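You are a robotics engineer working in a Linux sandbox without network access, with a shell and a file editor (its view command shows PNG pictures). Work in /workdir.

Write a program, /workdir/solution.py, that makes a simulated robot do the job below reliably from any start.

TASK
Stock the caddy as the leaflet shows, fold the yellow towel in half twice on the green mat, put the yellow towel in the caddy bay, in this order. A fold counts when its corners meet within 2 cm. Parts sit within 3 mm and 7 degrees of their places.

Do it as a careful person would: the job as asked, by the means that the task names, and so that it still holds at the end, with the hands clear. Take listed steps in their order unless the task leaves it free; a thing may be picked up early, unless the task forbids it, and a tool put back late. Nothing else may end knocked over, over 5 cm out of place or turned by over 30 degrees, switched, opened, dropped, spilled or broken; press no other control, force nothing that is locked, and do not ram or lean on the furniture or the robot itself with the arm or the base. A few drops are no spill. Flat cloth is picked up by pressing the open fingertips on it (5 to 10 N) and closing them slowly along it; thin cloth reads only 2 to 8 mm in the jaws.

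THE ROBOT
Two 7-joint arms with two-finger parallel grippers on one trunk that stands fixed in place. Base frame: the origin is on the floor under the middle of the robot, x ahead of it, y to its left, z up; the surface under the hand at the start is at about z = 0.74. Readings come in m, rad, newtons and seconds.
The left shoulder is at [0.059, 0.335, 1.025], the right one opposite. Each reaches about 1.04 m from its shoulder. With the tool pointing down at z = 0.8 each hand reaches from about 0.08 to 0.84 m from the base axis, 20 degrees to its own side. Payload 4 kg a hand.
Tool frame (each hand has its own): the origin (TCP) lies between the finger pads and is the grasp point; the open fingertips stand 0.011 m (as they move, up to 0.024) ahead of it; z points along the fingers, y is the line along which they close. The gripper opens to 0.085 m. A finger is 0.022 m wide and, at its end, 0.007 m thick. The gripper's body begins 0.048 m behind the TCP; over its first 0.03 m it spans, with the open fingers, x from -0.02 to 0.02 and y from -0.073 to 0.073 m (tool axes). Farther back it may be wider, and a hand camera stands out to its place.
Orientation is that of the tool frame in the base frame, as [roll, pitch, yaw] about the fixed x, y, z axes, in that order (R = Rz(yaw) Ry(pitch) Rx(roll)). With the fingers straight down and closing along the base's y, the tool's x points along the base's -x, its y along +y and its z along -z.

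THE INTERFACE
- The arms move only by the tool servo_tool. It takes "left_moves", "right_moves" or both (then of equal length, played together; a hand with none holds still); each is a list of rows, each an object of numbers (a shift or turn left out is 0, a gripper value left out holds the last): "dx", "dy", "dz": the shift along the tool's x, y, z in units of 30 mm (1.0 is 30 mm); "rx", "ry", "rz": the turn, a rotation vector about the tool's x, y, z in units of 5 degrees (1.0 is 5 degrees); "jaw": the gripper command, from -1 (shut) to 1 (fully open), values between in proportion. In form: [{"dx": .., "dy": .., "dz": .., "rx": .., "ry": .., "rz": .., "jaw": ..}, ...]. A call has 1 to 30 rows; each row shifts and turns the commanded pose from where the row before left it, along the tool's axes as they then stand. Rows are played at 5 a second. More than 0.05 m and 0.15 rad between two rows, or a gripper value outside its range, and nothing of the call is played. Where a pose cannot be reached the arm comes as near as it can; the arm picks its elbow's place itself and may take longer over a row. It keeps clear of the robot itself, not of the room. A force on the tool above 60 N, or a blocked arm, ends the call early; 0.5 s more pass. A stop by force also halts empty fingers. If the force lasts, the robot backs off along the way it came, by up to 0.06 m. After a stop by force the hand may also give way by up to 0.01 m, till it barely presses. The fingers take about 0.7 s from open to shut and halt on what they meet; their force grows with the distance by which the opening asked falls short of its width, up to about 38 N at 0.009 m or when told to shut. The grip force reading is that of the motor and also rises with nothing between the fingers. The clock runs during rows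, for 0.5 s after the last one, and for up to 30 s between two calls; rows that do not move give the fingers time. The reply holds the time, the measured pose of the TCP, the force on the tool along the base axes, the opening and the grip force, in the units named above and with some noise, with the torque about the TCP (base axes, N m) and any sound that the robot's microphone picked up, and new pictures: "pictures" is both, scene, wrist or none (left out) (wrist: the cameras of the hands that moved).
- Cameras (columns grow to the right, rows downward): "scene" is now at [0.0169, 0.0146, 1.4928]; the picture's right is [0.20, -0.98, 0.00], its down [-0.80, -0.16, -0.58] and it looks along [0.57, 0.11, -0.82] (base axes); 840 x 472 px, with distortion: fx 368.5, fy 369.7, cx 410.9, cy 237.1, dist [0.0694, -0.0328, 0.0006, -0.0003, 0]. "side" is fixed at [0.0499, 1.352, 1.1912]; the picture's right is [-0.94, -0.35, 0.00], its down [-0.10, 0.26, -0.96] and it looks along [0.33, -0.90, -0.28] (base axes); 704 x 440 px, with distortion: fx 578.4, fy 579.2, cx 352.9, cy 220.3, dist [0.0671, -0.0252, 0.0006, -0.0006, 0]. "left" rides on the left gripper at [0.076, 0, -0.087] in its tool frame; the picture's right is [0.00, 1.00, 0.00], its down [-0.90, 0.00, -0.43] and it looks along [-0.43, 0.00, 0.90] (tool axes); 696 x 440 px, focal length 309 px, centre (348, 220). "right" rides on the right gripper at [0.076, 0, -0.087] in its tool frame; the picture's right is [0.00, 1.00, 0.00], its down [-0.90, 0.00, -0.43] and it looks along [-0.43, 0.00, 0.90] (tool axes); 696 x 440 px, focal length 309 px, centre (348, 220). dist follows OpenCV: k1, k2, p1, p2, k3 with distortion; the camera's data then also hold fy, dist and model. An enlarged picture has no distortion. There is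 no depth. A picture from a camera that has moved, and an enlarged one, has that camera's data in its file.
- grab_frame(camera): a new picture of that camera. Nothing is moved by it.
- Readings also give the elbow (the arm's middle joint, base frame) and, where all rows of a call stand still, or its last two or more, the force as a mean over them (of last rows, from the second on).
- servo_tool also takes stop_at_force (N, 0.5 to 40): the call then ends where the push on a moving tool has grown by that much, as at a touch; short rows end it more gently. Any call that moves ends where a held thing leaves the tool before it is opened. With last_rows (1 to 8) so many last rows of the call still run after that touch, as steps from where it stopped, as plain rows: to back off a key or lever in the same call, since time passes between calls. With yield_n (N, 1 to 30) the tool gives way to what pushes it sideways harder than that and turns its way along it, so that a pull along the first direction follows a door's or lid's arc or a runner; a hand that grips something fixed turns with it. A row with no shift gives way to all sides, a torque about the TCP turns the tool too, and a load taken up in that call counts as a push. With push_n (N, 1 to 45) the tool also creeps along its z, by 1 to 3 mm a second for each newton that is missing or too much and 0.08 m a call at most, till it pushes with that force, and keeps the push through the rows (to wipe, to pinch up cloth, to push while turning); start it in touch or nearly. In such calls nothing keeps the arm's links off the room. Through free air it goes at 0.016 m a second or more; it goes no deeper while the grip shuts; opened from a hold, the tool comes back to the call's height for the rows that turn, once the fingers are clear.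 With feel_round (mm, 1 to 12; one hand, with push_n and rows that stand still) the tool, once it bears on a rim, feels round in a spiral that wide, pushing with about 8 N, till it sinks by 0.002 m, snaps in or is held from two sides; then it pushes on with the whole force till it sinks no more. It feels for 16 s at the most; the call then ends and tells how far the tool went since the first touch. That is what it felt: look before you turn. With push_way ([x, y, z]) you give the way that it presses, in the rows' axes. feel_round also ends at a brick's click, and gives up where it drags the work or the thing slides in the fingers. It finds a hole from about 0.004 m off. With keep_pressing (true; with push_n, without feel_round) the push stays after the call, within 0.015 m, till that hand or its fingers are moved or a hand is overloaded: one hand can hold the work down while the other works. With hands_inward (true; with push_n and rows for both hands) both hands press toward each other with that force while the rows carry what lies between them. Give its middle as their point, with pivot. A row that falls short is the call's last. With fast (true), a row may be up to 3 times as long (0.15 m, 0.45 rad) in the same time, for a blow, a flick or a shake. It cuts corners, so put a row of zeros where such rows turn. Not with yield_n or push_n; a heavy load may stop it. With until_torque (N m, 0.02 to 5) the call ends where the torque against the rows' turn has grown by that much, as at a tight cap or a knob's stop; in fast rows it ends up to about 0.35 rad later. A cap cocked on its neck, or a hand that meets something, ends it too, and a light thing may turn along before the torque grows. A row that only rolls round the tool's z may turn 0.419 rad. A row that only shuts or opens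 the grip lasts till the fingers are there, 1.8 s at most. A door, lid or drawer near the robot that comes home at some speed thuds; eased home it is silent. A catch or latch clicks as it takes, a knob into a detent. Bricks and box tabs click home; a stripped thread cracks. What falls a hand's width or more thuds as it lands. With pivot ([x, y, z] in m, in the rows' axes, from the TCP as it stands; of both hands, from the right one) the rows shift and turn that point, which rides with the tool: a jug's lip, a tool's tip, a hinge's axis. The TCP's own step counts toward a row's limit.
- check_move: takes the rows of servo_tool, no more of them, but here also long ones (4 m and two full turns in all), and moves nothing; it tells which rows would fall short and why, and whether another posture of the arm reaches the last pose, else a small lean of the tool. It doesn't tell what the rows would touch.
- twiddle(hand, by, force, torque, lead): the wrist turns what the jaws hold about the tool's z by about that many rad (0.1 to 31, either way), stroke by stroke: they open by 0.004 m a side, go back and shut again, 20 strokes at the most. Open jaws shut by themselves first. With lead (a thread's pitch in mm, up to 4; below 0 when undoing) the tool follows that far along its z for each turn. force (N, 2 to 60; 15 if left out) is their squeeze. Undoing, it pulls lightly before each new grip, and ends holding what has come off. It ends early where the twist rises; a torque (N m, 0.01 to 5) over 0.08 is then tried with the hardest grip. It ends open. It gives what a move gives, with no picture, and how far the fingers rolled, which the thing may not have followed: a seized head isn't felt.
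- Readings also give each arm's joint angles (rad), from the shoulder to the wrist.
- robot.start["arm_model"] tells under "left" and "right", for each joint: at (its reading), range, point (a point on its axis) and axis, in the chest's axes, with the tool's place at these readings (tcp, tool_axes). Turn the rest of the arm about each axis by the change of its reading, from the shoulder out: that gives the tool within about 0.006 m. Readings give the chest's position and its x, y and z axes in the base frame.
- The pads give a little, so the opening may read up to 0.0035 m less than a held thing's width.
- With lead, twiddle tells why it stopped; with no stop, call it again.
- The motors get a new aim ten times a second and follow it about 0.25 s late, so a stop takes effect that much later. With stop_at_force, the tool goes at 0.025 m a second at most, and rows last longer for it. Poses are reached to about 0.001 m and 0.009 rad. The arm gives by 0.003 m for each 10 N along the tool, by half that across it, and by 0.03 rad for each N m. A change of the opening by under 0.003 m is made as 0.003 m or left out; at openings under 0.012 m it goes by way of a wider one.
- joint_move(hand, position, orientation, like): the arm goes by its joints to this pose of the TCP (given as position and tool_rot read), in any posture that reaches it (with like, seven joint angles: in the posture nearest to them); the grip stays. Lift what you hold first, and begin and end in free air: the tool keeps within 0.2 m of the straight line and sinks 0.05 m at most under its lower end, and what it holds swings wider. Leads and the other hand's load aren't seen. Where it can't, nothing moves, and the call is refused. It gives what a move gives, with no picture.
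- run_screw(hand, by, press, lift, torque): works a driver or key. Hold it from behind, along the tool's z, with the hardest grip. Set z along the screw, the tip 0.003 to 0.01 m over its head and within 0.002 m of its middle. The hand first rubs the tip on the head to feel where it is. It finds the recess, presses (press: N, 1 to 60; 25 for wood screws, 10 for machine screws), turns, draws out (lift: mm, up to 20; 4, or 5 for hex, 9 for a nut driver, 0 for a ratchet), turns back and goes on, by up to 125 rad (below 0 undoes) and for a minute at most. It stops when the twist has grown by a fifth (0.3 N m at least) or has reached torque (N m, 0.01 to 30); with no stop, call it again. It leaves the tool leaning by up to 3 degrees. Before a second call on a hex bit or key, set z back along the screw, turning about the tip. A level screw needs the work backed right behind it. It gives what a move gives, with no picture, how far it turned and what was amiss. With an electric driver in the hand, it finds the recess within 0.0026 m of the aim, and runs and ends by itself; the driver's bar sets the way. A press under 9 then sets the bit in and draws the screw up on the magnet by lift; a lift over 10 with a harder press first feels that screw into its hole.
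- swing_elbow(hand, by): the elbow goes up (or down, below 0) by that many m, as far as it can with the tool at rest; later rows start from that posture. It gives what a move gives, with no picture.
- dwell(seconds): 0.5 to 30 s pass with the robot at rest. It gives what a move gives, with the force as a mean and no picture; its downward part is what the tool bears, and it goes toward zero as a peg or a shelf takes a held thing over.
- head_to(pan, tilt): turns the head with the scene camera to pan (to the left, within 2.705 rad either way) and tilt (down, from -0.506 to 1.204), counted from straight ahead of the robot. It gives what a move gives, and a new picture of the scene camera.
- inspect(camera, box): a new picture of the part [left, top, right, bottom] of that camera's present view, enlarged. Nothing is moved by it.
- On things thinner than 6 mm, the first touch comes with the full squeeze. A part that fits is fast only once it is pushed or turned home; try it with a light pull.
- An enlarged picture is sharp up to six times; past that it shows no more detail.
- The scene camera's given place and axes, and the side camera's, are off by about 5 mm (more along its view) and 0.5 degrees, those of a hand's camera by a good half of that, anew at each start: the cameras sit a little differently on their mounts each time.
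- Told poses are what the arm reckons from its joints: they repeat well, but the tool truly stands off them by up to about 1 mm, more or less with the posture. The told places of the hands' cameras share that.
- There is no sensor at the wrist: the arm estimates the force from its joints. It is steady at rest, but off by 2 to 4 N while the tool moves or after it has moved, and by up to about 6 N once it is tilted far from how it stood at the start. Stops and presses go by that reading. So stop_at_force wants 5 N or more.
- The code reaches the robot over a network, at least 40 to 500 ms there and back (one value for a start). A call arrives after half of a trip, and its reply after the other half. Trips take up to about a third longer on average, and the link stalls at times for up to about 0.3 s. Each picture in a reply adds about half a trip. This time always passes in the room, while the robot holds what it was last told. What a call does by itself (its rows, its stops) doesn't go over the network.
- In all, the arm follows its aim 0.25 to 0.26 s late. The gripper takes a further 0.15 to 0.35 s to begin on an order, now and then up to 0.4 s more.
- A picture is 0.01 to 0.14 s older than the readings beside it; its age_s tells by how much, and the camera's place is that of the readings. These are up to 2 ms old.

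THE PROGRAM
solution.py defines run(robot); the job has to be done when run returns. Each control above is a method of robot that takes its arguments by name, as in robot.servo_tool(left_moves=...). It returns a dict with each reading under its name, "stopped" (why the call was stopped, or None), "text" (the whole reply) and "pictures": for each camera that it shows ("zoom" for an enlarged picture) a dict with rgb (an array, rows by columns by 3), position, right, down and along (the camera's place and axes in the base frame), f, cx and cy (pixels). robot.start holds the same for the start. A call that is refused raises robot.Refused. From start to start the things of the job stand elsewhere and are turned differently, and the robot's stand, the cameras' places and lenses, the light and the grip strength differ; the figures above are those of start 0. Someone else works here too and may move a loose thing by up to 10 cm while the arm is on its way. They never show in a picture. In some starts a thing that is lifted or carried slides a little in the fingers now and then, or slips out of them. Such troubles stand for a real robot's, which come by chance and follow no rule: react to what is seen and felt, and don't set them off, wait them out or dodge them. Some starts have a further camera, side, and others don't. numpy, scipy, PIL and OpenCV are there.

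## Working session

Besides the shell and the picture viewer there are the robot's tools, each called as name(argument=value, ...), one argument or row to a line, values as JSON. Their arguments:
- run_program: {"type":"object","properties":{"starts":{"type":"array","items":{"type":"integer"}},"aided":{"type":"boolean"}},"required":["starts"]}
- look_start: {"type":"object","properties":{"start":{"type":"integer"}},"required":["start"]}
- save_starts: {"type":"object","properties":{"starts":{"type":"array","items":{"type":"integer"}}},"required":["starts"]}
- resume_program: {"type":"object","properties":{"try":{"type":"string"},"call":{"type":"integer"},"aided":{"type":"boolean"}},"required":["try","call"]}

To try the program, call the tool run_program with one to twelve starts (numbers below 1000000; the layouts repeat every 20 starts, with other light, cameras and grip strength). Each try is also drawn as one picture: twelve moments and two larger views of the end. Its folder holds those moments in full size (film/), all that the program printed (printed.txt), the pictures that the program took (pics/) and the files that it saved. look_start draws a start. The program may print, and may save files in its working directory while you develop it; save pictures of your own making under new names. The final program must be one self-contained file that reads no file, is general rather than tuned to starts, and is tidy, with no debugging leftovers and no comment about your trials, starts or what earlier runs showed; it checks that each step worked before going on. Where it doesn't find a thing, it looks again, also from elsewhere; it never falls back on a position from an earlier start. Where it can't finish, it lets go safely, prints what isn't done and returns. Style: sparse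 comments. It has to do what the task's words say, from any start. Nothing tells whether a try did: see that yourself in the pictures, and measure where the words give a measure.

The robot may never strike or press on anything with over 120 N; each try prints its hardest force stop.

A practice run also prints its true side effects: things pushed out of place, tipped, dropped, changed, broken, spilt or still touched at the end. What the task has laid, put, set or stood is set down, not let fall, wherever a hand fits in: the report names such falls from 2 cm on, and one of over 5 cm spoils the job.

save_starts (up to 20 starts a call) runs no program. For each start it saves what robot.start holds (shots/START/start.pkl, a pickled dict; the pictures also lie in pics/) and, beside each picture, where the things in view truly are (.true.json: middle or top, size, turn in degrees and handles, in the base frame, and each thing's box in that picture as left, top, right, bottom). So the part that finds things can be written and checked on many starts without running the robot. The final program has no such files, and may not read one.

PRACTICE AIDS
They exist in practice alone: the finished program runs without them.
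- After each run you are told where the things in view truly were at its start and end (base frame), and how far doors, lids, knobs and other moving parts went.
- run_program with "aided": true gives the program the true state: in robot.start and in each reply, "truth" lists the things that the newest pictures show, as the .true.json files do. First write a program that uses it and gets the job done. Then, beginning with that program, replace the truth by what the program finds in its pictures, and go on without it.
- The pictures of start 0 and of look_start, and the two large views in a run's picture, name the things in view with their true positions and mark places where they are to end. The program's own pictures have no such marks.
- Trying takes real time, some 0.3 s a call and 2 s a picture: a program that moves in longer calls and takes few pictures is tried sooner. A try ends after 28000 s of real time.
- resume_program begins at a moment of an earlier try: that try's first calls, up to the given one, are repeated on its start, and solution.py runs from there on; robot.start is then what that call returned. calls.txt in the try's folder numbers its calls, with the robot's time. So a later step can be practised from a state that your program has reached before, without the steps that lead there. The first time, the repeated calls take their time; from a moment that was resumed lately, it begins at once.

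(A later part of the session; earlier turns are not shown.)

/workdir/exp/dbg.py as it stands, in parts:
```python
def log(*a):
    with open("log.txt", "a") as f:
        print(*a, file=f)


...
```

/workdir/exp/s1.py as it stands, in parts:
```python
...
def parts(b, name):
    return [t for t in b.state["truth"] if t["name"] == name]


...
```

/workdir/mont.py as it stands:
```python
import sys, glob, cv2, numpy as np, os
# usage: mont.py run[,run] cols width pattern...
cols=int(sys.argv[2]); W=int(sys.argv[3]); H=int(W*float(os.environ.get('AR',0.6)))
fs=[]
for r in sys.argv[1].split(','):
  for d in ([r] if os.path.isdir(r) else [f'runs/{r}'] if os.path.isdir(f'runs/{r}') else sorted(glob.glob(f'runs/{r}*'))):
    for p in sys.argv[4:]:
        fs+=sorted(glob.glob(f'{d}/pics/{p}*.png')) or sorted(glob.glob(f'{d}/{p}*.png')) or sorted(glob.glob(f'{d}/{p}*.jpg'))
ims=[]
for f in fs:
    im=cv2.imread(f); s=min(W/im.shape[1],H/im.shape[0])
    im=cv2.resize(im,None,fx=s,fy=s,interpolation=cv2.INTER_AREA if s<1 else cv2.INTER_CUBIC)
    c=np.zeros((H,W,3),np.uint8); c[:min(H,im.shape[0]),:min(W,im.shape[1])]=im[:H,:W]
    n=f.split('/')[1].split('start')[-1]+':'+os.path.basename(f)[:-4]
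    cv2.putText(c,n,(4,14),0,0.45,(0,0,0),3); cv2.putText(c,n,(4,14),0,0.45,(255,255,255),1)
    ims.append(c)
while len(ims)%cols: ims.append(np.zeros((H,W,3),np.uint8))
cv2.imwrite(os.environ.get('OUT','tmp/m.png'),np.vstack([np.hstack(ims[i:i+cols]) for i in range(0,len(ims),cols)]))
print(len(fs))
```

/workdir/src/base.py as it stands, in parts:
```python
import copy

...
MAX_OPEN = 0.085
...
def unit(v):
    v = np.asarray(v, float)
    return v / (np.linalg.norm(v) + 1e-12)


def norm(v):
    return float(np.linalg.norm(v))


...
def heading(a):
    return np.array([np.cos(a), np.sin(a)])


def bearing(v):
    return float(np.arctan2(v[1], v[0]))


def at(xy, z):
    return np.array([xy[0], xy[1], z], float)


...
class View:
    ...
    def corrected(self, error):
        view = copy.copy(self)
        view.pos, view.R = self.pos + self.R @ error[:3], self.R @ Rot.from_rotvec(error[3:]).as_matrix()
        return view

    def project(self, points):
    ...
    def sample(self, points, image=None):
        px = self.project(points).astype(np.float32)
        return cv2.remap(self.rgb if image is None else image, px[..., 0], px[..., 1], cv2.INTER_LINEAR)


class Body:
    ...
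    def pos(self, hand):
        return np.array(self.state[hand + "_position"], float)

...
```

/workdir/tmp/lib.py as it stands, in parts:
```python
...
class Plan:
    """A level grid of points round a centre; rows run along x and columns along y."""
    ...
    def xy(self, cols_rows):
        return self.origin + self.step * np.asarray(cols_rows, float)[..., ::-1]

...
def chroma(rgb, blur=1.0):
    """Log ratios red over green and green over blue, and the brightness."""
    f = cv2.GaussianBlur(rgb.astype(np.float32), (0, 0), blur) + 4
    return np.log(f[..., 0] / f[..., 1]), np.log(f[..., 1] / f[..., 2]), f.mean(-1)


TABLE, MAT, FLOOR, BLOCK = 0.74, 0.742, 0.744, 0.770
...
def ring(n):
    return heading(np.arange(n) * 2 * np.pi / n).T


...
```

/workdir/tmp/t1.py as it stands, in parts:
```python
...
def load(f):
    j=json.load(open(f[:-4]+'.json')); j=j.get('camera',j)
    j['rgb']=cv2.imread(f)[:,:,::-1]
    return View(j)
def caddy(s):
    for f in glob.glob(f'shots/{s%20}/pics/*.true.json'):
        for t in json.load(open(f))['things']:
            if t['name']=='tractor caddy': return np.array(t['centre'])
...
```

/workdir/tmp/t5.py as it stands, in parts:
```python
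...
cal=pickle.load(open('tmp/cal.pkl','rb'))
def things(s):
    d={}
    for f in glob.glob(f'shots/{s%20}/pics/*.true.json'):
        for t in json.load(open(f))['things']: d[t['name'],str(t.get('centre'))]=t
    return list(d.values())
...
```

```bash
cd /workdir; cat exp/t10.py exp/t11.py exp/e12.py; ls runs/019_start20/pics | head -100 | tr '\n' ' '
```

```text
def edge_grip(edge, inward, yaw, tilt, w, margin, side=0.0):
    """TCP pose with the outer fingertip's face margin outside the edge, touching the mat."""
    R = down(yaw, tilt * inward + side * heading(yaw))
    y = R[:, 1] * np.sign(R[:2, 1] @ inward)
    outer = at(edge - margin * inward, MAT + 0.0065 * abs(np.sin(tilt)) + 0.011 * abs(np.sin(side)))
    return outer + w / 2 * y - tip(w) * R[:, 2], R


def plough(b, grips, inward, w, force=5, step=0.006, rise=(0.001, 0.0015, 0.002, 0.0025, 0.003, 0.0035, 0.004, 0.006, 0.012), pics=None, over=0.9, wend=0.014):
    hov = {h: at(p[:2] + [0, (len(grips) - 1) * (0.05 * (h == "left") - 0.025)], over) for h, (p, R) in grips.items()}
    b.go({h: [(hov[h], reaching(h, hov[h], *yaw_lean(R)), w), (p + 0.05 * UP, R), (p + 0.005 * UP,)] for h, (p, R) in grips.items()}, speed=0.22)
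    rows = {}
    ws = np.linspace(w, wend, int((w - wend) / step) + 1)
    for h, (p, R) in grips.items():
        share = float(np.sign(R[:2, 1] @ inward[h]))
        rows[h] = [{"jaw": b.jaw[h]}] * 4 + [{"dy": share * (a - c) / 2 / 0.03, "jaw": 2 * c / MAX_OPEN - 1} for a, c in zip(ws, ws[1:])]
    b.play(rows, push_n=force, pictures=pics)
    show(b, "ploughed", list(grips))
    b.go({h: [(b.pos(h) + z * UP, None, 0.0) for z in rise] for h in grips})
    show(b, "pinched", list(grips))


def grips_for(spots, posts, w, margin, tilt=0.07, lift=0.0):
    """spots: hand -> (edge point, inward)."""
    ways = {}
    for h, (xy, inward) in spots.items():
        ways[h] = []
        for yaw in (bearing(inward) + np.pi / 2, bearing(inward) - np.pi / 2):
            for side in np.arange(-0.6, 0.6, 0.05):
                p, R = edge_grip(xy, inward, yaw, tilt, w, margin, side)
                p = p + lift * UP
                balls = hand_balls(p, R, w)
                if abs(roll(h, p, yaw)) < 2.6 and in_reach(h, p, R) and in_reach(h, p + 0.05 * UP, R) and gap_to_posts(balls, posts) > 0.005:
                    ways[h].append((side ** 2 + 0.01 * abs(roll(h, p, yaw)), p, R, np.r_[balls, arm_balls(h, p, R)]))
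    for cost, f, g in sorted(((f[0] + g[0], f, g) for f in ways["left"] for g in ways["right"]), key=lambda t: t[0]):
        if gap_between(f[3], g[3]) > 0.025:
            log("grips", [(np.degrees(yaw_lean(x[2])[0]).round(), np.degrees(yaw_lean(x[2])[1]).round()) for x in (f, g)])
            return {"left": f[1:3], "right": g[1:3]}


class Bar:
    """Both hands as the ends of a level bar."""

    def __init__(self, b):
        self.b = b
        tips = {h: tips_of(b, h) for h in HANDS}
        e = (tips["left"] - tips["right"])[:2]
        self.mid, self.half, self.angle = (tips["left"] + tips["right"])[:2] / 2, norm(e) / 2, bearing(e)
        self.yaws = {h: yaw_lean(b.rot(h)) for h in HANDS}

    def pose(self, xy, z, angle=None, half=None):
        angle, half = self.angle if angle is None else angle, half or self.half
        return self.ends({h: xy + s * half * heading(angle) for h, s in zip(HANDS, (1, -1))}, z)

    def ends(self, xy, z):
        swing = wrap(bearing(xy["left"] - xy["right"]) - self.angle)
        out = {}
        for h in HANDS:
            q = at(xy[h], z)
            l = (turn(UP, swing) @ at(self.yaws[h][1], 0))[:2] * (self.half < 0.1)
            R = reaching(h, q + 0.024 * UP, self.yaws[h][0] + swing, l)
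            out[h] = (q - 0.024 * R[:, 2], R)
        return out

    def go(self, *steps, **options):
        return self.b.go({h: [s[h] for s in steps] for h in HANDS}, **options)


def let_go(b, way, w=0.02, sweep=0.015):
    P = {h: b.pos(h) for h in HANDS}
    b.go({h: [(P[h] + at(way * w / 2 * k / 2, 0), None, w * k / 2) for k in (1, 2)] + [(None,)] * 2 for h in HANDS})
    show(b, "opened")
    b.go({h: [(P[h] + at(way * (w / 2 + sweep), 0.008),), (P[h] + at(way * (w / 2 + sweep + 0.005), 0.04),)] for h in HANDS}, speed=0.05, pictures="wrist")
    show(b, "let go")
    b.go({h: [(b.pos(h) + [0, s * 0.04, 0.15], reaching(h, b.pos(h) + [0, s * 0.04, 0.15], *yaw_lean(b.rot(h))))] for h, s in zip(HANDS, (1, -1))})


def corners(b):
    return np.array(towel(b)["own_corners"])


def spread_of(b):
    c = corners(b)
    return [[int(1000 * norm(p - q)) for q in c] for p in c]


def extreme(cloth, d):
    return cloth.rim[np.argmax(cloth.rim @ d)]


def fold_one(b, mat, posts, il, ir):
    X, Y = np.eye(2)
    cs = corners(b)[:, :2]
    tail = [i for i in range(4) if i not in (il, ir)]
    e = unit(cs[il] - cs[ir])
    n = left_of(e) * np.sign(left_of(e) @ (cs[tail].mean(0) - cs[il]))
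    w = 0.033
    plough(b, grips_for({"left": (cs[il] - 0.008 * e, n), "right": (cs[ir] + 0.008 * e, n)}, posts, w, 0.004), {h: n for h in HANDS}, w, step=0.004, wend=0.012)
    bar = Bar(b)
    hang = np.array([np.clip(0.52, mat[0] - 0.04, mat[0] + 0.04), mat[1] - 0.19])
    swing = wrap(0 - bar.angle)
    bar.go(bar.pose(bar.mid, 0.9), *[bar.pose(bar.mid + (hang - bar.mid) * k, 0.9 + 0.19 * min(1, 2 * k), bar.angle + k * swing, bar.half - 0.01) for k in (0.25, 0.5, 0.75, 1)], speed=0.15)
    bar.go(bar.pose(hang, 1.09, 0.0, 0.17), stop_at_force=5)
    show(b, "taut")
    half = norm(tips_of(b, "left") - tips_of(b, "right")) / 2 - 0.003
    bar.go(bar.pose(hang, 1.06, 0.0, half), bar.pose(hang + 0.22 * Y, MAT + 0.125, 0.0, half), speed=0.1, pictures="wrist")
    show(b, "laid")
    t = corners(b)[tail, :2]
    t = t[np.argsort(-t[:, 0])]
    e = unit(t[0] - t[1])
    back = left_of(e)
    g = lambda d, z: bar.pose(t.mean(0) + d * back, MAT + z, bearing(e), half)
    bar.go(g(0.165, 0.14), g(0.03, 0.025), g(0.012, 0.008), speed=0.08)
    show(b, "folded")
    let_go(b, -back)


def fold_two(b, mat, posts, cloth):
    X, Y = np.eye(2)
    l, r = extreme(cloth, [-1, 1]), extreme(cloth, [-1, -1])
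    far = extreme(cloth, [1, 1]), extreme(cloth, [1, -1])
    log("strip", mm([l, r, *far]))
    e = unit(l - r)
    n = -left_of(e)
    w = 0.042
    plough(b, grips_for({"left": (l - 0.01 * e, n), "right": (r + 0.01 * e, n)}, posts, w, 0.005), {h: n for h in HANDS}, w, step=0.004, wend=0.014)
    bar = Bar(b)
    bar.go(bar.pose(bar.mid + 0.03 * n, 0.84), bar.pose(bar.mid + 0.02 * n, 0.89), speed=0.08, pictures="wrist")
    show(b, "pulled")
    c = corners(b)
    t = c[np.argsort(-c[:, 0])[:2], :2].mean(0)
    mid = t + (bar.half + 0.008) * e
    g = lambda d, z: bar.pose(mid - d * n, MAT + z)
    bar.go(g(0.16, 0.135), g(0.03, 0.03), g(0.01, 0.013), speed=0.08)
    show(b, "folded")
    let_go(b, n, 0.024)


def carry(b, bay, posts, cloth):
    X, Y = np.eye(2)
    l, r = extreme(cloth, [-1, 1]), extreme(cloth, [-1, -1])
    length = (extreme(cloth, [1, 0]) - extreme(cloth, [-1, 0]))[0]
    e = unit(l - r)
    n = -left_of(e)
    w = 0.045
    plough(b, grips_for({"left": (l - 0.012 * e, n), "right": (r + 0.012 * e, n)}, posts, w, 0.005), {h: n for h in HANDS}, w, step=0.004, wend=0.016)
    bar = Bar(b)
    hang = bay + [0.075, 0]
    top = 0.775 + length + 0.02
    bar.go(bar.pose(bar.mid + 0.08 * n, MAT + length), bar.pose(bar.mid + 0.08 * n, top), bar.pose(np.array([hang[0] - 0.04, bar.mid[1]]), top, np.pi / 2), bar.pose(hang - [0.04, 0], top, np.pi / 2), bar.pose(hang, top, np.pi / 2), speed=0.1)
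    show(b, "hang")
    bar.go(bar.pose(hang, 0.744 + length - 0.01, np.pi / 2), bar.pose(bay - [0.05, 0], 0.744 + 0.035, np.pi / 2), bar.pose(bay - [0.06, 0], 0.744 + 0.012, np.pi / 2), speed=0.06)
    show(b, "laid")
    let_go(b, -X, 0.02, 0.004)


def run(robot):
    b = Body(robot)
    c = np.array(thing(b, "tractor caddy")["centre"])
    mat = c + [0.025, 0.345, 0]
    posts = [(c[0] + dx, c[1] + 0.09, 0.022, 0.775) for dx in np.arange(-0.14, 0.15, 0.02)]
    b.go({"left": [(b.pos("left") + 0.1 * UP,)]})
    fold_one(b, mat, posts, 2, 3)
    v, cloth = look(b, mat, "F1")
    log(spread_of(b))
    drawing("it6", v, cloth)
    fold_two(b, mat, posts, cloth)
    v, cloth = look(b, mat, "F2")
    log(spread_of(b))
    drawing("it7", v, cloth)
    bay = c[:2] - [0.056, 0]
    carry(b, bay, posts, cloth)
    v = survey(b, mat - [0, 0.15, 0])
    log("=== BAY", towel(b)["lies_open"], mm(towel(b)["own_corners"]), spread_of(b))
    cv2.imwrite("it8.jpg", v.sample(Plan(bay, 0.19, 0.001, 0.75).points)[::-1, ::-1, ::-1])
000_left.json 000_left.png 000_right.json 000_right.png 000_scene.json 000_scene.png 000_side.json 000_side.png 004_left.json 004_left.png 007_left.json 007_left.png 009_left.json 009_left.png 013_right.json 013_right.png 016_right.json 016_right.png 018_right.json 018_right.png 021_right.json 021_right.png 023_right.json 023_right.png 024_scene.json 024_scene.png 026_right.json 026_right.png 030_right.json 030_right.png 031_right.json 031_right.png 035_right.json 035_right.png 038_right.json 038_right.png 042_right.json 042_right.png 043_right.json 043_right.png 047_right.json 047_right.png 050_right.json 050_right.png 054_right.json 054_right.png 055_right.json 055_right.png 059_right.json 059_right.png 062_right.json 062_right.png 065_right.json 065_right.png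 067_right.json 067_right.png 071_right.json 071_right.png 074_right.json 074_right.png 077_right.json 077_right.png 078_right.json 078_right.png 082_right.json 082_right.png 085_right.json 085_right.png 088_right.json 088_right.png 089_right.json 089_right.png 093_right.json 093_right.png 096_right.json 096_right.png 099_right.json 099_right.png 100_right.json 100_right.png 104_right.json 104_right.png 106_right.json 106_right.png 110_right.json 110_right.png 111_right.json 111_right.png 115_right.json 115_right.png 
```

```bash
cd /workdir; python3 mont.py 019_start20,019_start21,019_start22,019_start23 4 500 021_right 023_right 024_scene 026_right
```

```text
16
```

View /workdir/tmp/m.png

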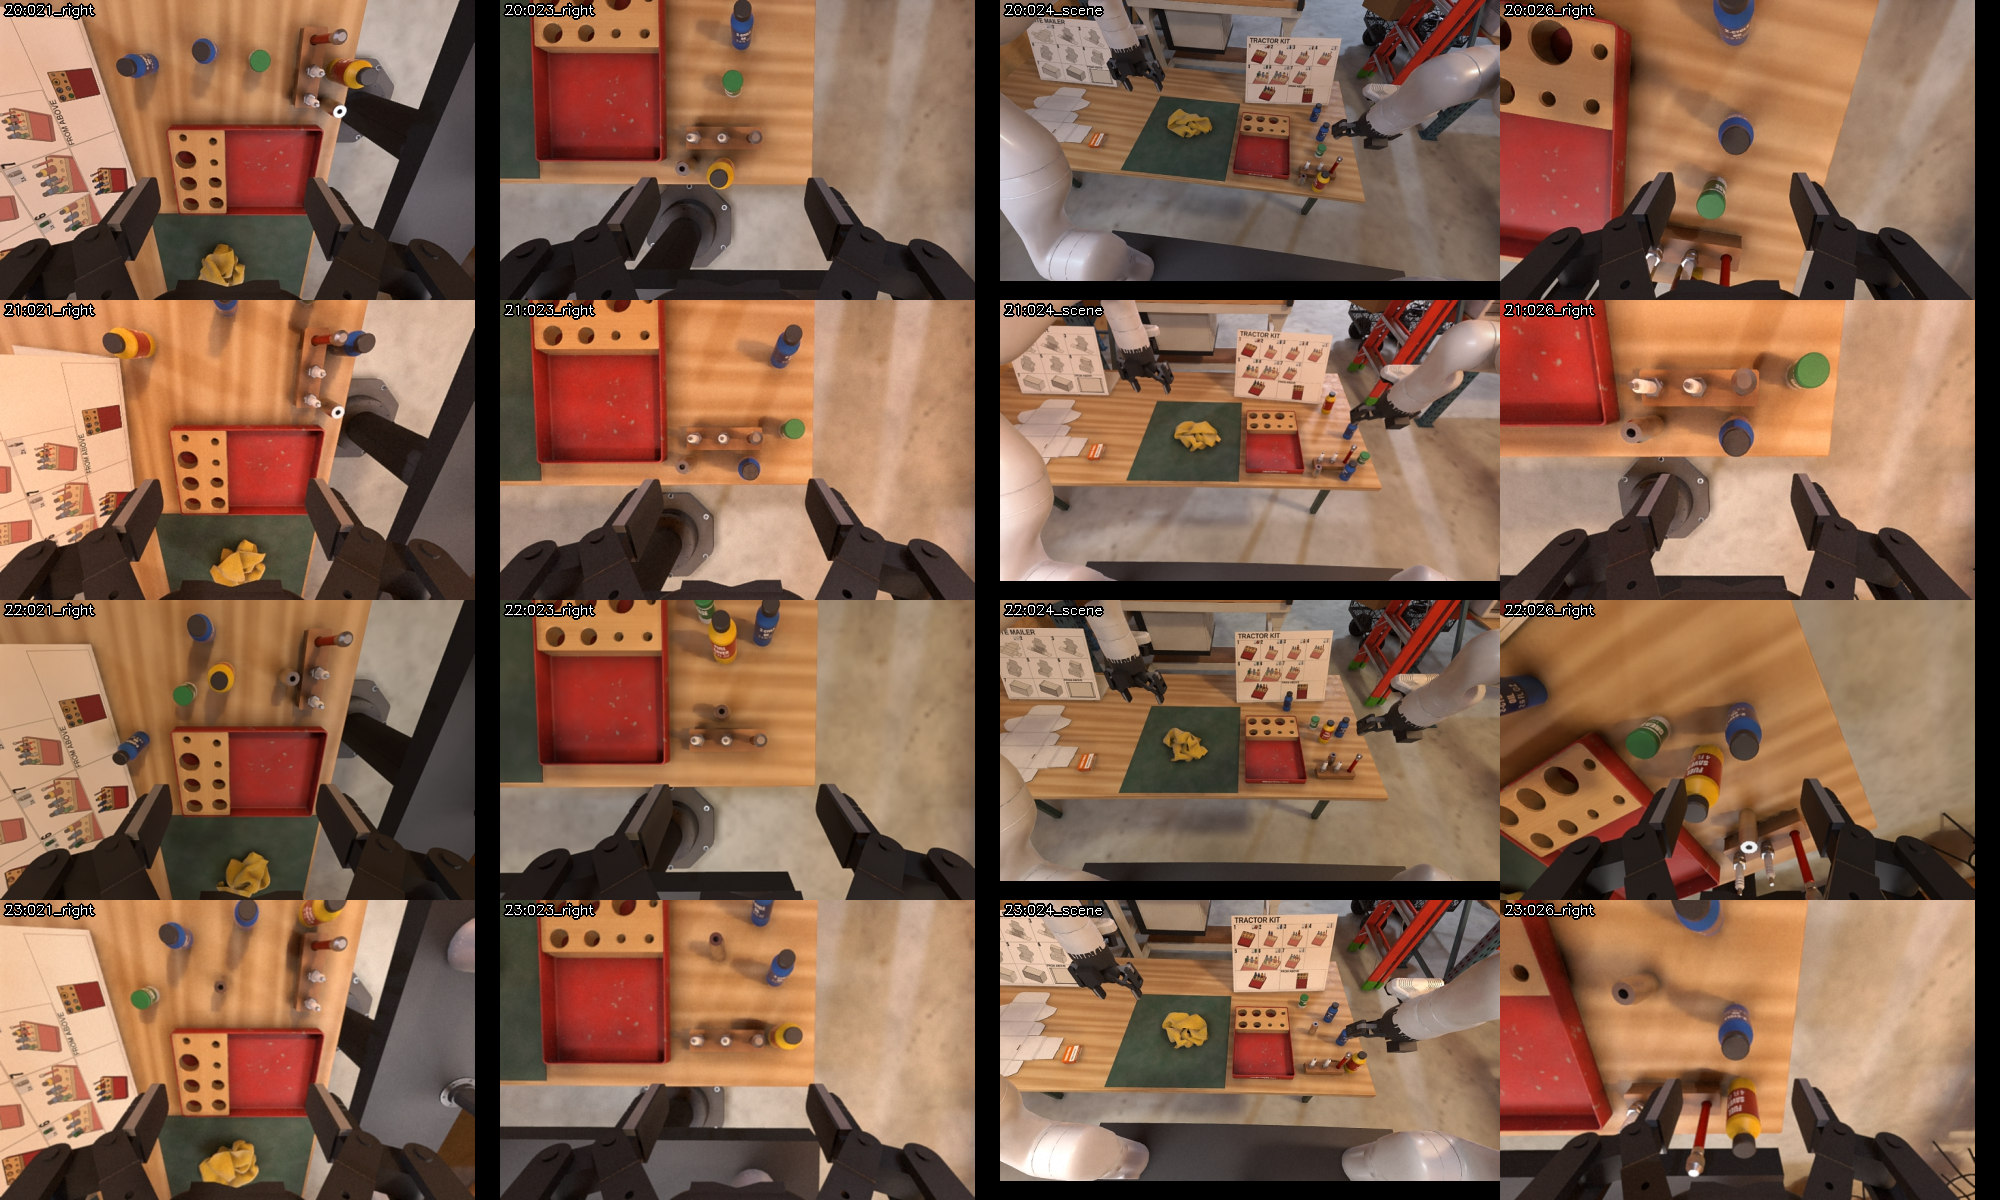

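```bash
cd /workdir; cat src/base.py src/see.py src/caddy.py src/cloth.py > tmp/lib.py; cat > tmp/p1.py <<'E'
from t5 import *
B={'mix oil bottle':[(98,0,6),(92,13,0),(77,16.5,0),(66,18,0),(40,18,0),(10,18,0)],
'fuel stabilizer bottle':[(112,0,6),(105,12.5,0),(89,18.5,0),(78,21,0),(50,21,0),(10,21,0)],
'grease jar':[(58,0,8),(52,17,0),(30,16,0),(8,16,0)],
'plug socket':[(63,0,1.5),(63,0,8),(50,13.5,0),(20,13.5,0)],
'tire gauge':[(127,0,2),(115,9,0),(80,6,0),(50,6,0)],
'long spark plug':[(86,0,1),(77,4.5,0),(68,6,0),(52,6,0),(35,11,0)]}
def feats(v,c):
    rg,gb,l=chroma(v.rgb,0.7); f=np.dstack([rg,gb,np.log(l)])
    P=Plan(c[:2]+[0.05,-0.24],0.12,0.004,TABLE).points
    px=v.project(P); ok=(px>0).all(-1)&(px<[695,255]).all(-1)
    s=v.sample(P,f)[ok]
    return f-np.median(s,0)
acc={}
for s in range(20,32):
    c=caddy(s)
    for f in sorted(glob.glob(f'runs/019_start{s}/pics/*_right.png'))[4:7]:
        v=load(f).corrected(cal[s,'right']); F=feats(v,c)
        for t in things(s):
            if t['name'] not in B: continue
            p=np.array(t['centre']); u=unit((v.pos-p)[:2]); d=v.pos-p; el=np.degrees(np.arctan2(d[2],norm(d[:2])))
            for z,r,top in B[t['name']]:
                if not top and el>78 and z<70: continue
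                pts=np.array([at(p[:2]+(top*heading(a*3.5) if top else r*heading(bearing(u)+a))/1000,t['foot_top_z'][0]+z/1000) for a in np.linspace(-.8,.8,7)])
                px=v.project(pts)
                if (px>3).all() and (px<[690,255]).all(): acc.setdefault((t['name'],z,r,top),[]).append(v.sample(pts[None],F)[0].mean(0))
for k in sorted(acc):
    a=np.array(acc[k]); q=np.percentile(a,[5,50,95],axis=0).T.round(2)
    print(k,len(a),'rg',q[0],'gb',q[1],'l',q[2])
E
python3 tmp/p1.py
```

```text
('fuel stabilizer bottle', 10, 21, 0) 23 rg [0.02 0.05 0.11] gb [0.25 0.89 1.06] l [-0.62 -0.27 -0.03]
('fuel stabilizer bottle', 50, 21, 0) 18 rg [0.12 0.26 0.56] gb [-0.18 -0.    0.14] l [-0.8  -0.27  0.02]
('fuel stabilizer bottle', 78, 21, 0) 23 rg [0.04 0.11 0.37] gb [0.39 0.73 0.88] l [-0.57 -0.17  0.08]
('fuel stabilizer bottle', 89, 18.5, 0) 23 rg [-0.03  0.    0.03] gb [0.82 1.09 1.47] l [-0.11  0.08  0.17]
('fuel stabilizer bottle', 105, 12.5, 0) 20 rg [-0.06 -0.01  0.05] gb [-0.18  0.13  0.67] l [-1.07 -0.7  -0.17]
('fuel stabilizer bottle', 112, 0, 6) 18 rg [-0.25 -0.15 -0.1 ] gb [-0.41 -0.36 -0.25] l [-0.81 -0.7  -0.33]
('grease jar', 8, 16, 0) 21 rg [-0.17 -0.12 -0.07] gb [-0.3  -0.23 -0.17] l [-0.41  0.04  0.18]
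('grease jar', 30, 16, 0) 19 rg [-0.28 -0.21 -0.12] gb [-0.16 -0.05  0.05] l [-0.52 -0.21 -0.01]
('grease jar', 52, 17, 0) 17 rg [-0.62 -0.45 -0.3 ] gb [0.03 0.09 0.27] l [-0.84 -0.53 -0.29]
('grease jar', 58, 0, 8) 21 rg [-0.95 -0.87 -0.65] gb [0.08 0.16 0.25] l [-0.58 -0.39 -0.3 ]
('long spark plug', 35, 11, 0) 25 rg [-0.04  0.02  0.11] gb [-0.29 -0.22 -0.05] l [-0.81 -0.65 -0.47]
('long spark plug', 52, 6, 0) 25 rg [-0.22 -0.18 -0.12] gb [-0.42 -0.38 -0.28] l [-0.05  0.12  0.21]
('long spark plug', 68, 6, 0) 25 rg [-0.22 -0.19 -0.17] gb [-0.41 -0.37 -0.33] l [0.15 0.3  0.37]
('long spark plug', 77, 4.5, 0) 50 rg [-0.24 -0.2  -0.17] gb [-0.39 -0.33 -0.29] l [0.14 0.32 0.51]
('long spark plug', 86, 0, 1) 50 rg [-0.28 -0.16 -0.09] gb [-0.45 -0.35 -0.3 ] l [-0.26  0.    0.41]
('mix oil bottle', 10, 18, 0) 48 rg [-0.35 -0.15 -0.04] gb [-0.77 -0.59 -0.35] l [-0.98 -0.56 -0.35]
('mix oil bottle', 40, 18, 0) 45 rg [-0.13 -0.05  0.  ] gb [-0.53 -0.38 -0.27] l [-0.85 -0.42 -0.26]
('mix oil bottle', 66, 18, 0) 43 rg [-0.47 -0.29 -0.14] gb [-0.83 -0.71 -0.55] l [-0.67 -0.47 -0.31]
('mix oil bottle', 77, 16.5, 0) 52 rg [-0.74 -0.66 -0.46] gb [-0.98 -0.92 -0.85] l [-0.82 -0.47 -0.36]
('mix oil bottle', 92, 13, 0) 50 rg [-0.25 -0.09  0.  ] gb [-0.66 -0.37 -0.21] l [-1.14 -0.87 -0.55]
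('mix oil bottle', 98, 0, 6) 47 rg [-0.19 -0.14 -0.1 ] gb [-0.38 -0.33 -0.27] l [-0.88 -0.7  -0.47]
('plug socket', 20, 13.5, 0) 19 rg [0.03 0.05 0.09] gb [-0.01  0.03  0.1 ] l [-0.62 -0.36 -0.23]
('plug socket', 50, 13.5, 0) 18 rg [0.   0.06 0.1 ] gb [-0.05  0.01  0.07] l [-0.55 -0.32 -0.21]
('plug socket', 63, 0, 1.5) 23 rg [-0.19  0.04  0.24] gb [-0.5  -0.26  0.  ] l [-2.33 -1.96 -1.2 ]
('plug socket', 63, 0, 8) 23 rg [-0.35 -0.04  0.13] gb [-0.43 -0.28 -0.16] l [-0.56 -0.21  0.66]
('tire gauge', 50, 6, 0) 12 rg [0.71 0.78 0.82] gb [0.25 0.34 0.42] l [-0.99 -0.86 -0.73]
('tire gauge', 80, 6, 0) 25 rg [-0.04  0.1   0.85] gb [-0.23 -0.07  0.39] l [-0.85 -0.64 -0.39]
('tire gauge', 115, 9, 0) 25 rg [0.02 0.06 0.12] gb [-0.15 -0.07 -0.02] l [-0.61 -0.42 -0.29]
('tire gauge', 127, 0, 2) 25 rg [-0.22 -0.11 -0.08] gb [-0.4  -0.26 -0.22] l [-0.07  0.09  0.3 ]
```

```bash
cd /workdir; cat > src/parts.py <<'E'


# Colours as log(R/G), log(G/B) and log brightness, each less that of the table's wood.
BLACK, WHITE, CHROME, STEEL = (-0.14, -0.33, -0.75), (-0.19, -0.35, 0.25), (0.04, -0.08, -0.45), (-0.14, -0.3, 0.0)
BLUE, NAVY, YELLOW, RED = (-0.62, -0.9, -0.5), (-0.15, -0.55, -0.6), (0.02, 1.05, -0.05), (0.7, 0.25, -0.75)
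GREEN, LABEL, HOLLOW = (-0.8, 0.15, -0.42), (-0.25, -0.08, -0.2), (0.0, -0.26, -1.7)
COLOUR_SPREAD = np.array([0.2, 0.22, 0.4], np.float32)


class Kind:
    """A round part: the height of its foot and of the grip, and its profile from the foot up as height, radius (mm) and colour."""

    def __init__(self, name, foot, grip, *profile):
        self.name, self.foot, self.grip = name, foot, grip
        self.z, self.r = (np.array([p[k] for p in profile]) / 1000 for k in (0, 1))
        self.colours = [p[2] for p in profile[1:]]
        self.height, self.radius = self.z.max(), self.r.max()
        self.held = 2 * self.radius_at(grip - 0.003)

    def radius_at(self, z):
        return np.interp(z, self.z, self.r, left=0, right=0)

    def shows(self, points, slope):
        """Which of its points are not hidden by the part itself, seen from x at this slope."""
        s = np.arange(0.001, 0.14, 0.002)
        ray = points[:, None] + s[:, None] * [np.cos(slope), 0, np.sin(slope)]
        return (np.hypot(ray[..., 0], ray[..., 1]) > self.radius_at(ray[..., 2]) - 0.0003).all(1)

    @functools.cache
    def looks(self, slope):
        """Points of the skin with their colours, and of the edges with their normals, as seen from x at this slope."""
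        skin, edges = [], []
        for z0, z1, r0, r1, colour in zip(self.z, self.z[1:], self.r, self.r[1:], self.colours):
            if colour:
                for d in ring(8):
                    facing = unit([d[0] * (z1 - z0), d[1] * (z1 - z0), r0 - r1]) @ [np.cos(slope), 0, np.sin(slope)]
                    size = np.sqrt(max(facing - 0.1, 0) * np.hypot(z1 - z0, r1 - r0))
                    skin.append((*d * (r0 + r1) / 2, (z0 + z1) / 2, *colour, size))
            edges += [(0, s * self.radius_at(z), z, 0, s, 0) for z in np.arange(z0 + 0.003, z1, 0.006 / max(np.cos(slope), 0.1)) for s in (-1, 1)]
            edges += [(*d * r0, z0, *d, 0) for d in ring(6 + 2 * int(r0 / 0.0025))]
        skin, edges = np.array(skin), np.array(edges)
        return skin[self.shows(skin[:, :3], slope) & (skin[:, 6] > 0)], edges[self.shows(edges[:, :3], slope)]


OIL = Kind("oil bottle", TABLE, 0.062, (0, 18), (68, 18, NAVY), (77, 16.5, BLUE), (85, 11, BLUE), (85, 13, None), (98, 13, BLACK), (98, 0, BLACK))
E
python3 - <<'E'
import json,glob
for f in glob.glob('/workdir/shots/3/pics/*scene.true.json'):
    for t in json.load(open(f))['things']:
        print({k:v for k,v in t.items() if k not in('box',)})
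E
python3 --version
```

```text
{'name': 'mix oil bottle', 'centre': [0.481, -0.371, 0.789], 'size': [0.036, 0.036, 0.098], 'yaw': 1.0, 'tilt': 0, 'foot_top_z': [0.74, 0.838]}
{'name': 'mix oil bottle', 'centre': [0.593, -0.341, 0.789], 'size': [0.036, 0.036, 0.098], 'yaw': -35.0, 'tilt': 0, 'foot_top_z': [0.74, 0.838]}
{'name': 'fuel stabilizer bottle', 'centre': [0.368, -0.379, 0.796], 'size': [0.042, 0.042, 0.112], 'yaw': -148.0, 'tilt': 0, 'foot_top_z': [0.74, 0.852]}
{'name': 'grease jar', 'centre': [0.669, -0.241, 0.769], 'size': [0.034, 0.034, 0.058], 'yaw': -125.0, 'tilt': 0, 'foot_top_z': [0.74, 0.798]}
{'name': 'plug socket', 'centre': [0.524, -0.264, 0.771], 'size': [0.027, 0.027, 0.063], 'yaw': 54.0, 'tilt': 0, 'foot_top_z': [0.74, 0.803]}
{'name': 'long spark plug', 'centre': [0.36, -0.232, 0.787], 'size': [0.023, 0.02, 0.086], 'yaw': 0.0, 'tilt': 0, 'foot_top_z': [0.744, 0.83]}
{'name': 'long spark plug', 'centre': [0.36, -0.28, 0.787], 'size': [0.023, 0.02, 0.086], 'yaw': 0.0, 'tilt': 0, 'foot_top_z': [0.744, 0.83]}
{'name': 'tire gauge', 'centre': [0.36, -0.328, 0.808], 'size': [0.018, 0.018, 0.127], 'yaw': 0.0, 'tilt': 0, 'foot_top_z': [0.744, 0.871]}
{'name': 'yellow towel', 'centre': [0.514, 0.246, 0.762], 'corners': [[0.439, 0.284, 0.745], [0.457, 0.155, 0.785], [0.583, 0.211, 0.777], [0.601, 0.331, 0.745]], 'top_z': 0.791, 'own_corners': [[0.49, 0.266, 0.743], [0.498, 0.161, 0.782], [0.457, 0.155, 0.785], [0.597, 0.281, 0.743]], 'lies_open': 0.25}
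{'name': 'green mat', 'top': [0.5, 0.285, 0.742], 'size': [0.42, 0.44], 'yaw': -90.0}
{'name': 'caddy bay', 'top': [0.419, -0.06, 0.744], 'size': [0.214, 0.196], 'yaw': -90.0}
{'name': 'tractor caddy', 'centre': [0.475, -0.06, 0.757], 'size': [0.222, 0.316, 0.034], 'yaw': -90.0, 'tilt': 0, 'foot_top_z': [0.74, 0.774]}
Python 3.13.15
```

```bash
cd /workdir; python3 tmp/t5.py; python3 -c "
import cv2
im=cv2.imread('tmp/m.png'); cv2.imwrite('tmp/m.png',im[:750])"
```

```text
(no output)
```

View /workdir/tmp/m.png

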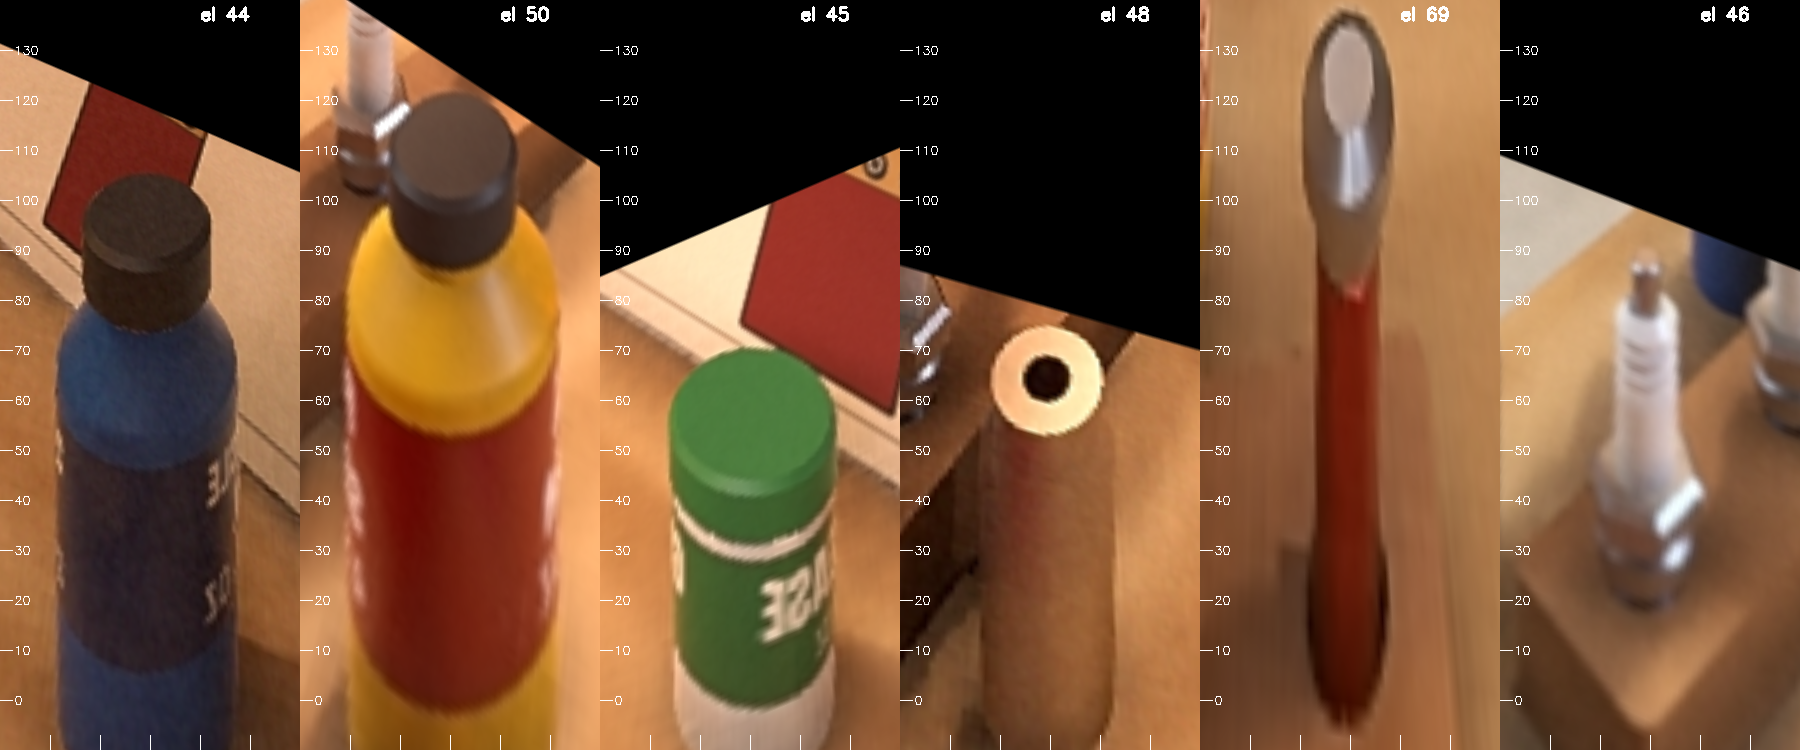

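```bash
cd /workdir; sed -i 's/^import copy$/import copy\nimport functools/' src/base.py; python3 - <<'E'
s=open('src/parts.py').read()
s=s[:s.index('OIL = Kind')]
s+='''OIL = Kind("oil bottle", TABLE, 0.062, (0, 18), (22, 18, NAVY), (63, 18, NAVY), (70, 18, BLUE), (85, 10, BLUE), (85, 12.7, None), (98, 12.7, BLACK), (98, 0, BLACK))
STABILIZER = Kind("stabilizer bottle", TABLE, 0.072, (0, 21), (25, 21, YELLOW), (75, 21, None), (81, 21, YELLOW), (98, 10, YELLOW), (98, 12.7, None),
                  (112, 12.5, BLACK), (112, 0, BLACK))
JAR = Kind("grease jar", TABLE, 0.056, (0, 16), (16, 16, STEEL), (46, 16, LABEL), (46, 17, None), (57.5, 16.7, GREEN), (58, 0, GREEN))
SOCKET = Kind("plug socket", TABLE, 0.058, (0, 13.5), (59, 13.5, CHROME), (63, 11.3, None), (63, 4.7, None), (63, 0, HOLLOW))
GAUGE = Kind("tire gauge", FLOOR, 0.086, (25, 6), (60, 6, RED), (97, 6, RED), (110, 8, CHROME), (117, 9, CHROME), (127, 5, None), (127, 0, STEEL))
PLUG = Kind("spark plug", FLOOR, 0.072, (28, 11), (40, 11, None), (46, 7, None), (62, 6, WHITE), (77, 6, WHITE), (78, 3, WHITE), (86, 3, None), (86, 0, STEEL))
LEAFLET = (OIL, OIL, STABILIZER, GAUGE, JAR, SOCKET, PLUG, PLUG)


class PartsView:
    """A hand camera's picture, made ready for matching the parts' looks."""

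    def __init__(self, view, wood_at, opening=MAX_OPEN):
        self.view = view
        rg, gb, light = chroma(view.rgb, 0.7)
        colour = np.dstack([rg, gb, np.log(light)])
        rows, cols = np.indices(light.shape)
        self.free = ((rows < 255) | (rows < 390) & (np.abs(cols - 348) < 1200 * opening)).astype(np.float32)
        table = Plan(wood_at, 0.16, 0.005, TABLE).points
        wood = view.sample(table, colour)[view.sample(table, self.free) > 0.9]
        wood = wood[(np.abs(wood[:, :2] - (0.33, 0.42)) < 0.2).all(1)]
        self.colour = colour - (np.median(wood, 0) if len(wood) > 50 else np.float32([0.33, 0.42, 4.8]))

    def match(self, kind, xy, slack):
        """For a part standing at each xy: how well its colours and its edges show, and how much of it is in view."""
        toward = self.view.pos[:2] - xy
        far = np.linalg.norm(toward, axis=1)
        slopes = np.round(np.arctan2(self.view.pos[2] - kind.foot - 0.8 * kind.height, far), 1)
        u = (toward + 1e-9) / (far[:, None] + 1e-9)
        image = np.dstack([cv2.GaussianBlur(self.colour, (0, 0), 0.1 + 400 * slack), self.free])
        out = np.zeros((3, len(xy)))
        for slope in np.unique(slopes[slopes > 0.3]):
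            i = np.flatnonzero(slopes == slope)

            def sample(p):
                level = xy[i, None] + u[i, None] * p[:, :1] + u[i, None, ::-1] * [-1, 1] * p[:, 1:2]
                return self.view.sample(np.dstack([level, np.tile(kind.foot + p[:, 2], (len(i), 1))]), image)

            skin, edges = kind.looks(slope)
            seen = sample(skin)
            alike = np.exp(-(((seen[..., :3] - skin[:, 3:6]) / COLOUR_SPREAD) ** 2).sum(-1) / 2)
            inner, outer = (sample(edges[:, :3] + s * slack * edges[:, 3:]) for s in (-1, 1))
            step = np.tanh(np.linalg.norm((inner - outer)[..., :3], axis=-1) / 0.35)
            out[:, i] = ((alike * seen[..., 3]) @ skin[:, 6] / skin[:, 6].sum(), (step * (inner[..., 3] * outer[..., 3] > 0.99)).mean(1),
                         seen[..., 3] @ skin[:, 6] / skin[:, 6].sum())
        return out
'''
open('src/parts.py','w').write(s)
E
cat > tmp/mklib.sh <<'E'
cd /workdir; cat src/base.py src/see.py src/caddy.py src/parts.py src/cloth.py > tmp/lib.py
E
sh tmp/mklib.sh
cat > tmp/p2.py <<'E'
from t5 import *
import time
N={'mix oil bottle':OIL,'fuel stabilizer bottle':STABILIZER,'grease jar':JAR,'plug socket':SOCKET,'tire gauge':GAUGE,'long spark plug':PLUG}
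if __name__=='__main__':
  for s in range(20,32):
    c=caddy(s); area=c[:2]+[0.03,-0.22]
    fs=sorted(glob.glob(f'runs/019_start{s}/pics/*_right.png'))
    vs=[PartsView(load(f).corrected(cal[s,'right']),area) for f in fs[3:6]]
    plan=Plan(area,0.24,0.003,0); xy=plan.points.reshape(-1,3)[:,:2]
    t0=time.time(); line=''
    for name,k in N.items():
        m=sum(v.match(k,xy,0.002) for v in vs)
        col,ed=m[0]/(m[2]+0.5),m[1]/(m[2]+0.5)
        sc=(col*ed).reshape(plan.n,plan.n)
        pk=np.flatnonzero((sc==ndimage.maximum_filter(sc,15))&(sc>0.01)); pk=pk[np.argsort(-sc.ravel()[pk])]
        tr=np.array([t['centre'][:2] for t in things(s) if t['name']==name])
        d=np.linalg.norm(xy[pk][:,None]-tr,axis=-1).min(1)
        line+=' | '+name.split()[-2][:4]+' '+' '.join('%d(%d,%.1f)'%(100*sc.ravel()[p],1000*e,m[2][p]) for p,e in list(zip(pk,d))[:len(tr)+1])
    print(s,'%.1fs'%(time.time()-t0),line)
E
python3 tmp/p2.py
```

```text
20 7.3s  | oil 39(1,2.0) 25(1,1.4) 18(241,2.0) | stab 31(1,2.0) 17(241,1.8) | grea 45(1,2.0) 5(205,1.3) | plug 25(1,2.0) 11(57,2.6) | tire 40(0,2.0) 20(45,2.0) | spar 40(0,2.0) 40(0,2.0) 17(81,2.0)
21 7.0s  | oil 33(1,1.3) 29(1,2.0) 13(166,1.2) | stab 26(2,1.2) 15(350,2.0) | grea 25(2,1.1) 6(231,1.8) | plug 17(1,2.2) 12(47,2.6) | tire 38(1,2.0) 22(45,2.0) | spar 39(1,2.0) 35(1,2.0) 17(47,2.0)
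22 7.2s  | oil 40(1,2.1) 25(1,1.0) 22(77,2.3) | stab 40(2,2.2) 14(74,2.0) | grea 36(1,2.4) 5(343,0.7) | plug 22(1,2.0) 11(207,2.5) | tire 40(0,2.0) 20(45,2.0) | spar 36(0,2.0) 36(2,2.0) 14(57,2.0)
23 6.9s  | oil 36(3,2.0) 34(2,1.5) 15(111,1.7) | stab 30(2,1.6) 16(113,2.0) | grea 32(1,2.0) 4(88,1.8) | plug 18(2,2.0) 16(253,2.0) | tire 40(1,2.0) 19(48,2.0) | spar 40(1,2.1) 39(1,2.0) 14(130,1.0)
24 6.8s  | oil 32(1,1.9) 25(1,0.8) 23(144,2.0) | stab 37(2,2.0) 10(142,1.7) | grea 49(2,2.0) 4(300,0.7) | plug 23(1,3.0) 14(54,2.5) | tire 39(1,2.0) 19(45,2.0) | spar 42(1,2.0) 40(1,2.0) 18(377,0.5)
25 7.2s  | oil 32(0,1.7) 23(1,1.0) 11(83,2.3) | stab 34(2,2.0) 12(76,1.5) | grea 24(0,1.2) 5(321,0.8) | plug 19(0,2.0) 14(191,2.5) | tire 41(2,2.0) 18(45,2.0) | spar 39(1,2.0) 37(1,2.0) 14(51,2.0)
26 7.0s  | oil 40(1,2.0) 39(1,2.0) 24(78,2.0) | stab 41(2,2.0) 18(80,2.0) | grea 34(1,2.0) 5(172,1.0) | plug 24(1,1.6) 14(365,2.0) | tire 38(1,2.0) 19(45,2.0) | spar 40(2,2.0) 37(2,2.0) 16(51,2.0)
27 6.4s  | oil 32(0,1.3) 31(1,2.0) 12(93,1.1) | stab 28(3,1.1) 12(158,1.7) | grea 40(1,2.0) 5(242,1.3) | plug 23(2,2.0) 16(276,2.5) | tire 39(1,2.0) 18(45,2.0) | spar 39(1,2.0) 38(1,2.0) 18(48,2.0)
28 6.4s  | oil 39(0,2.0) 30(1,2.0) 22(86,2.0) | stab 35(2,2.1) 18(82,2.1) | grea 36(2,1.3) 5(368,1.3) | plug 13(2,1.2) 13(276,1.0) | tire 40(1,2.0) 22(45,2.0) | spar 43(1,2.0) 40(1,2.0) 14(51,2.0)
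29 6.3s  | oil 37(1,2.0) 37(1,2.8) 13(133,1.4) | stab 27(3,1.4) 18(216,2.0) | grea 32(2,2.0) 5(407,0.7) | plug 14(268,3.0) 12(2,1.5) | tire 39(1,2.0) 17(45,2.0) | spar 38(1,2.0) 36(2,2.0) 17(105,1.2)
30 6.2s  | oil 37(0,2.0) 22(3,1.4) 19(66,2.0) | stab 35(1,1.8) 16(120,2.0) | grea 37(3,1.5) 4(198,1.5) | plug 13(289,2.4) 11(216,2.4) | tire 35(0,2.0) 19(45,2.0) | spar 37(0,2.0) 36(0,2.0) 14(125,1.0)
31 5.7s  | oil 37(1,2.0) 33(1,1.6) 18(153,2.0) | stab 28(3,2.1) 17(146,2.0) | grea 46(1,2.0) 6(290,0.5) | plug 28(1,2.6) 12(235,2.6) | tire 37(1,2.0) 20(48,2.0) | spar 41(1,2.0) 38(1,2.0) 17(360,0.4)
```

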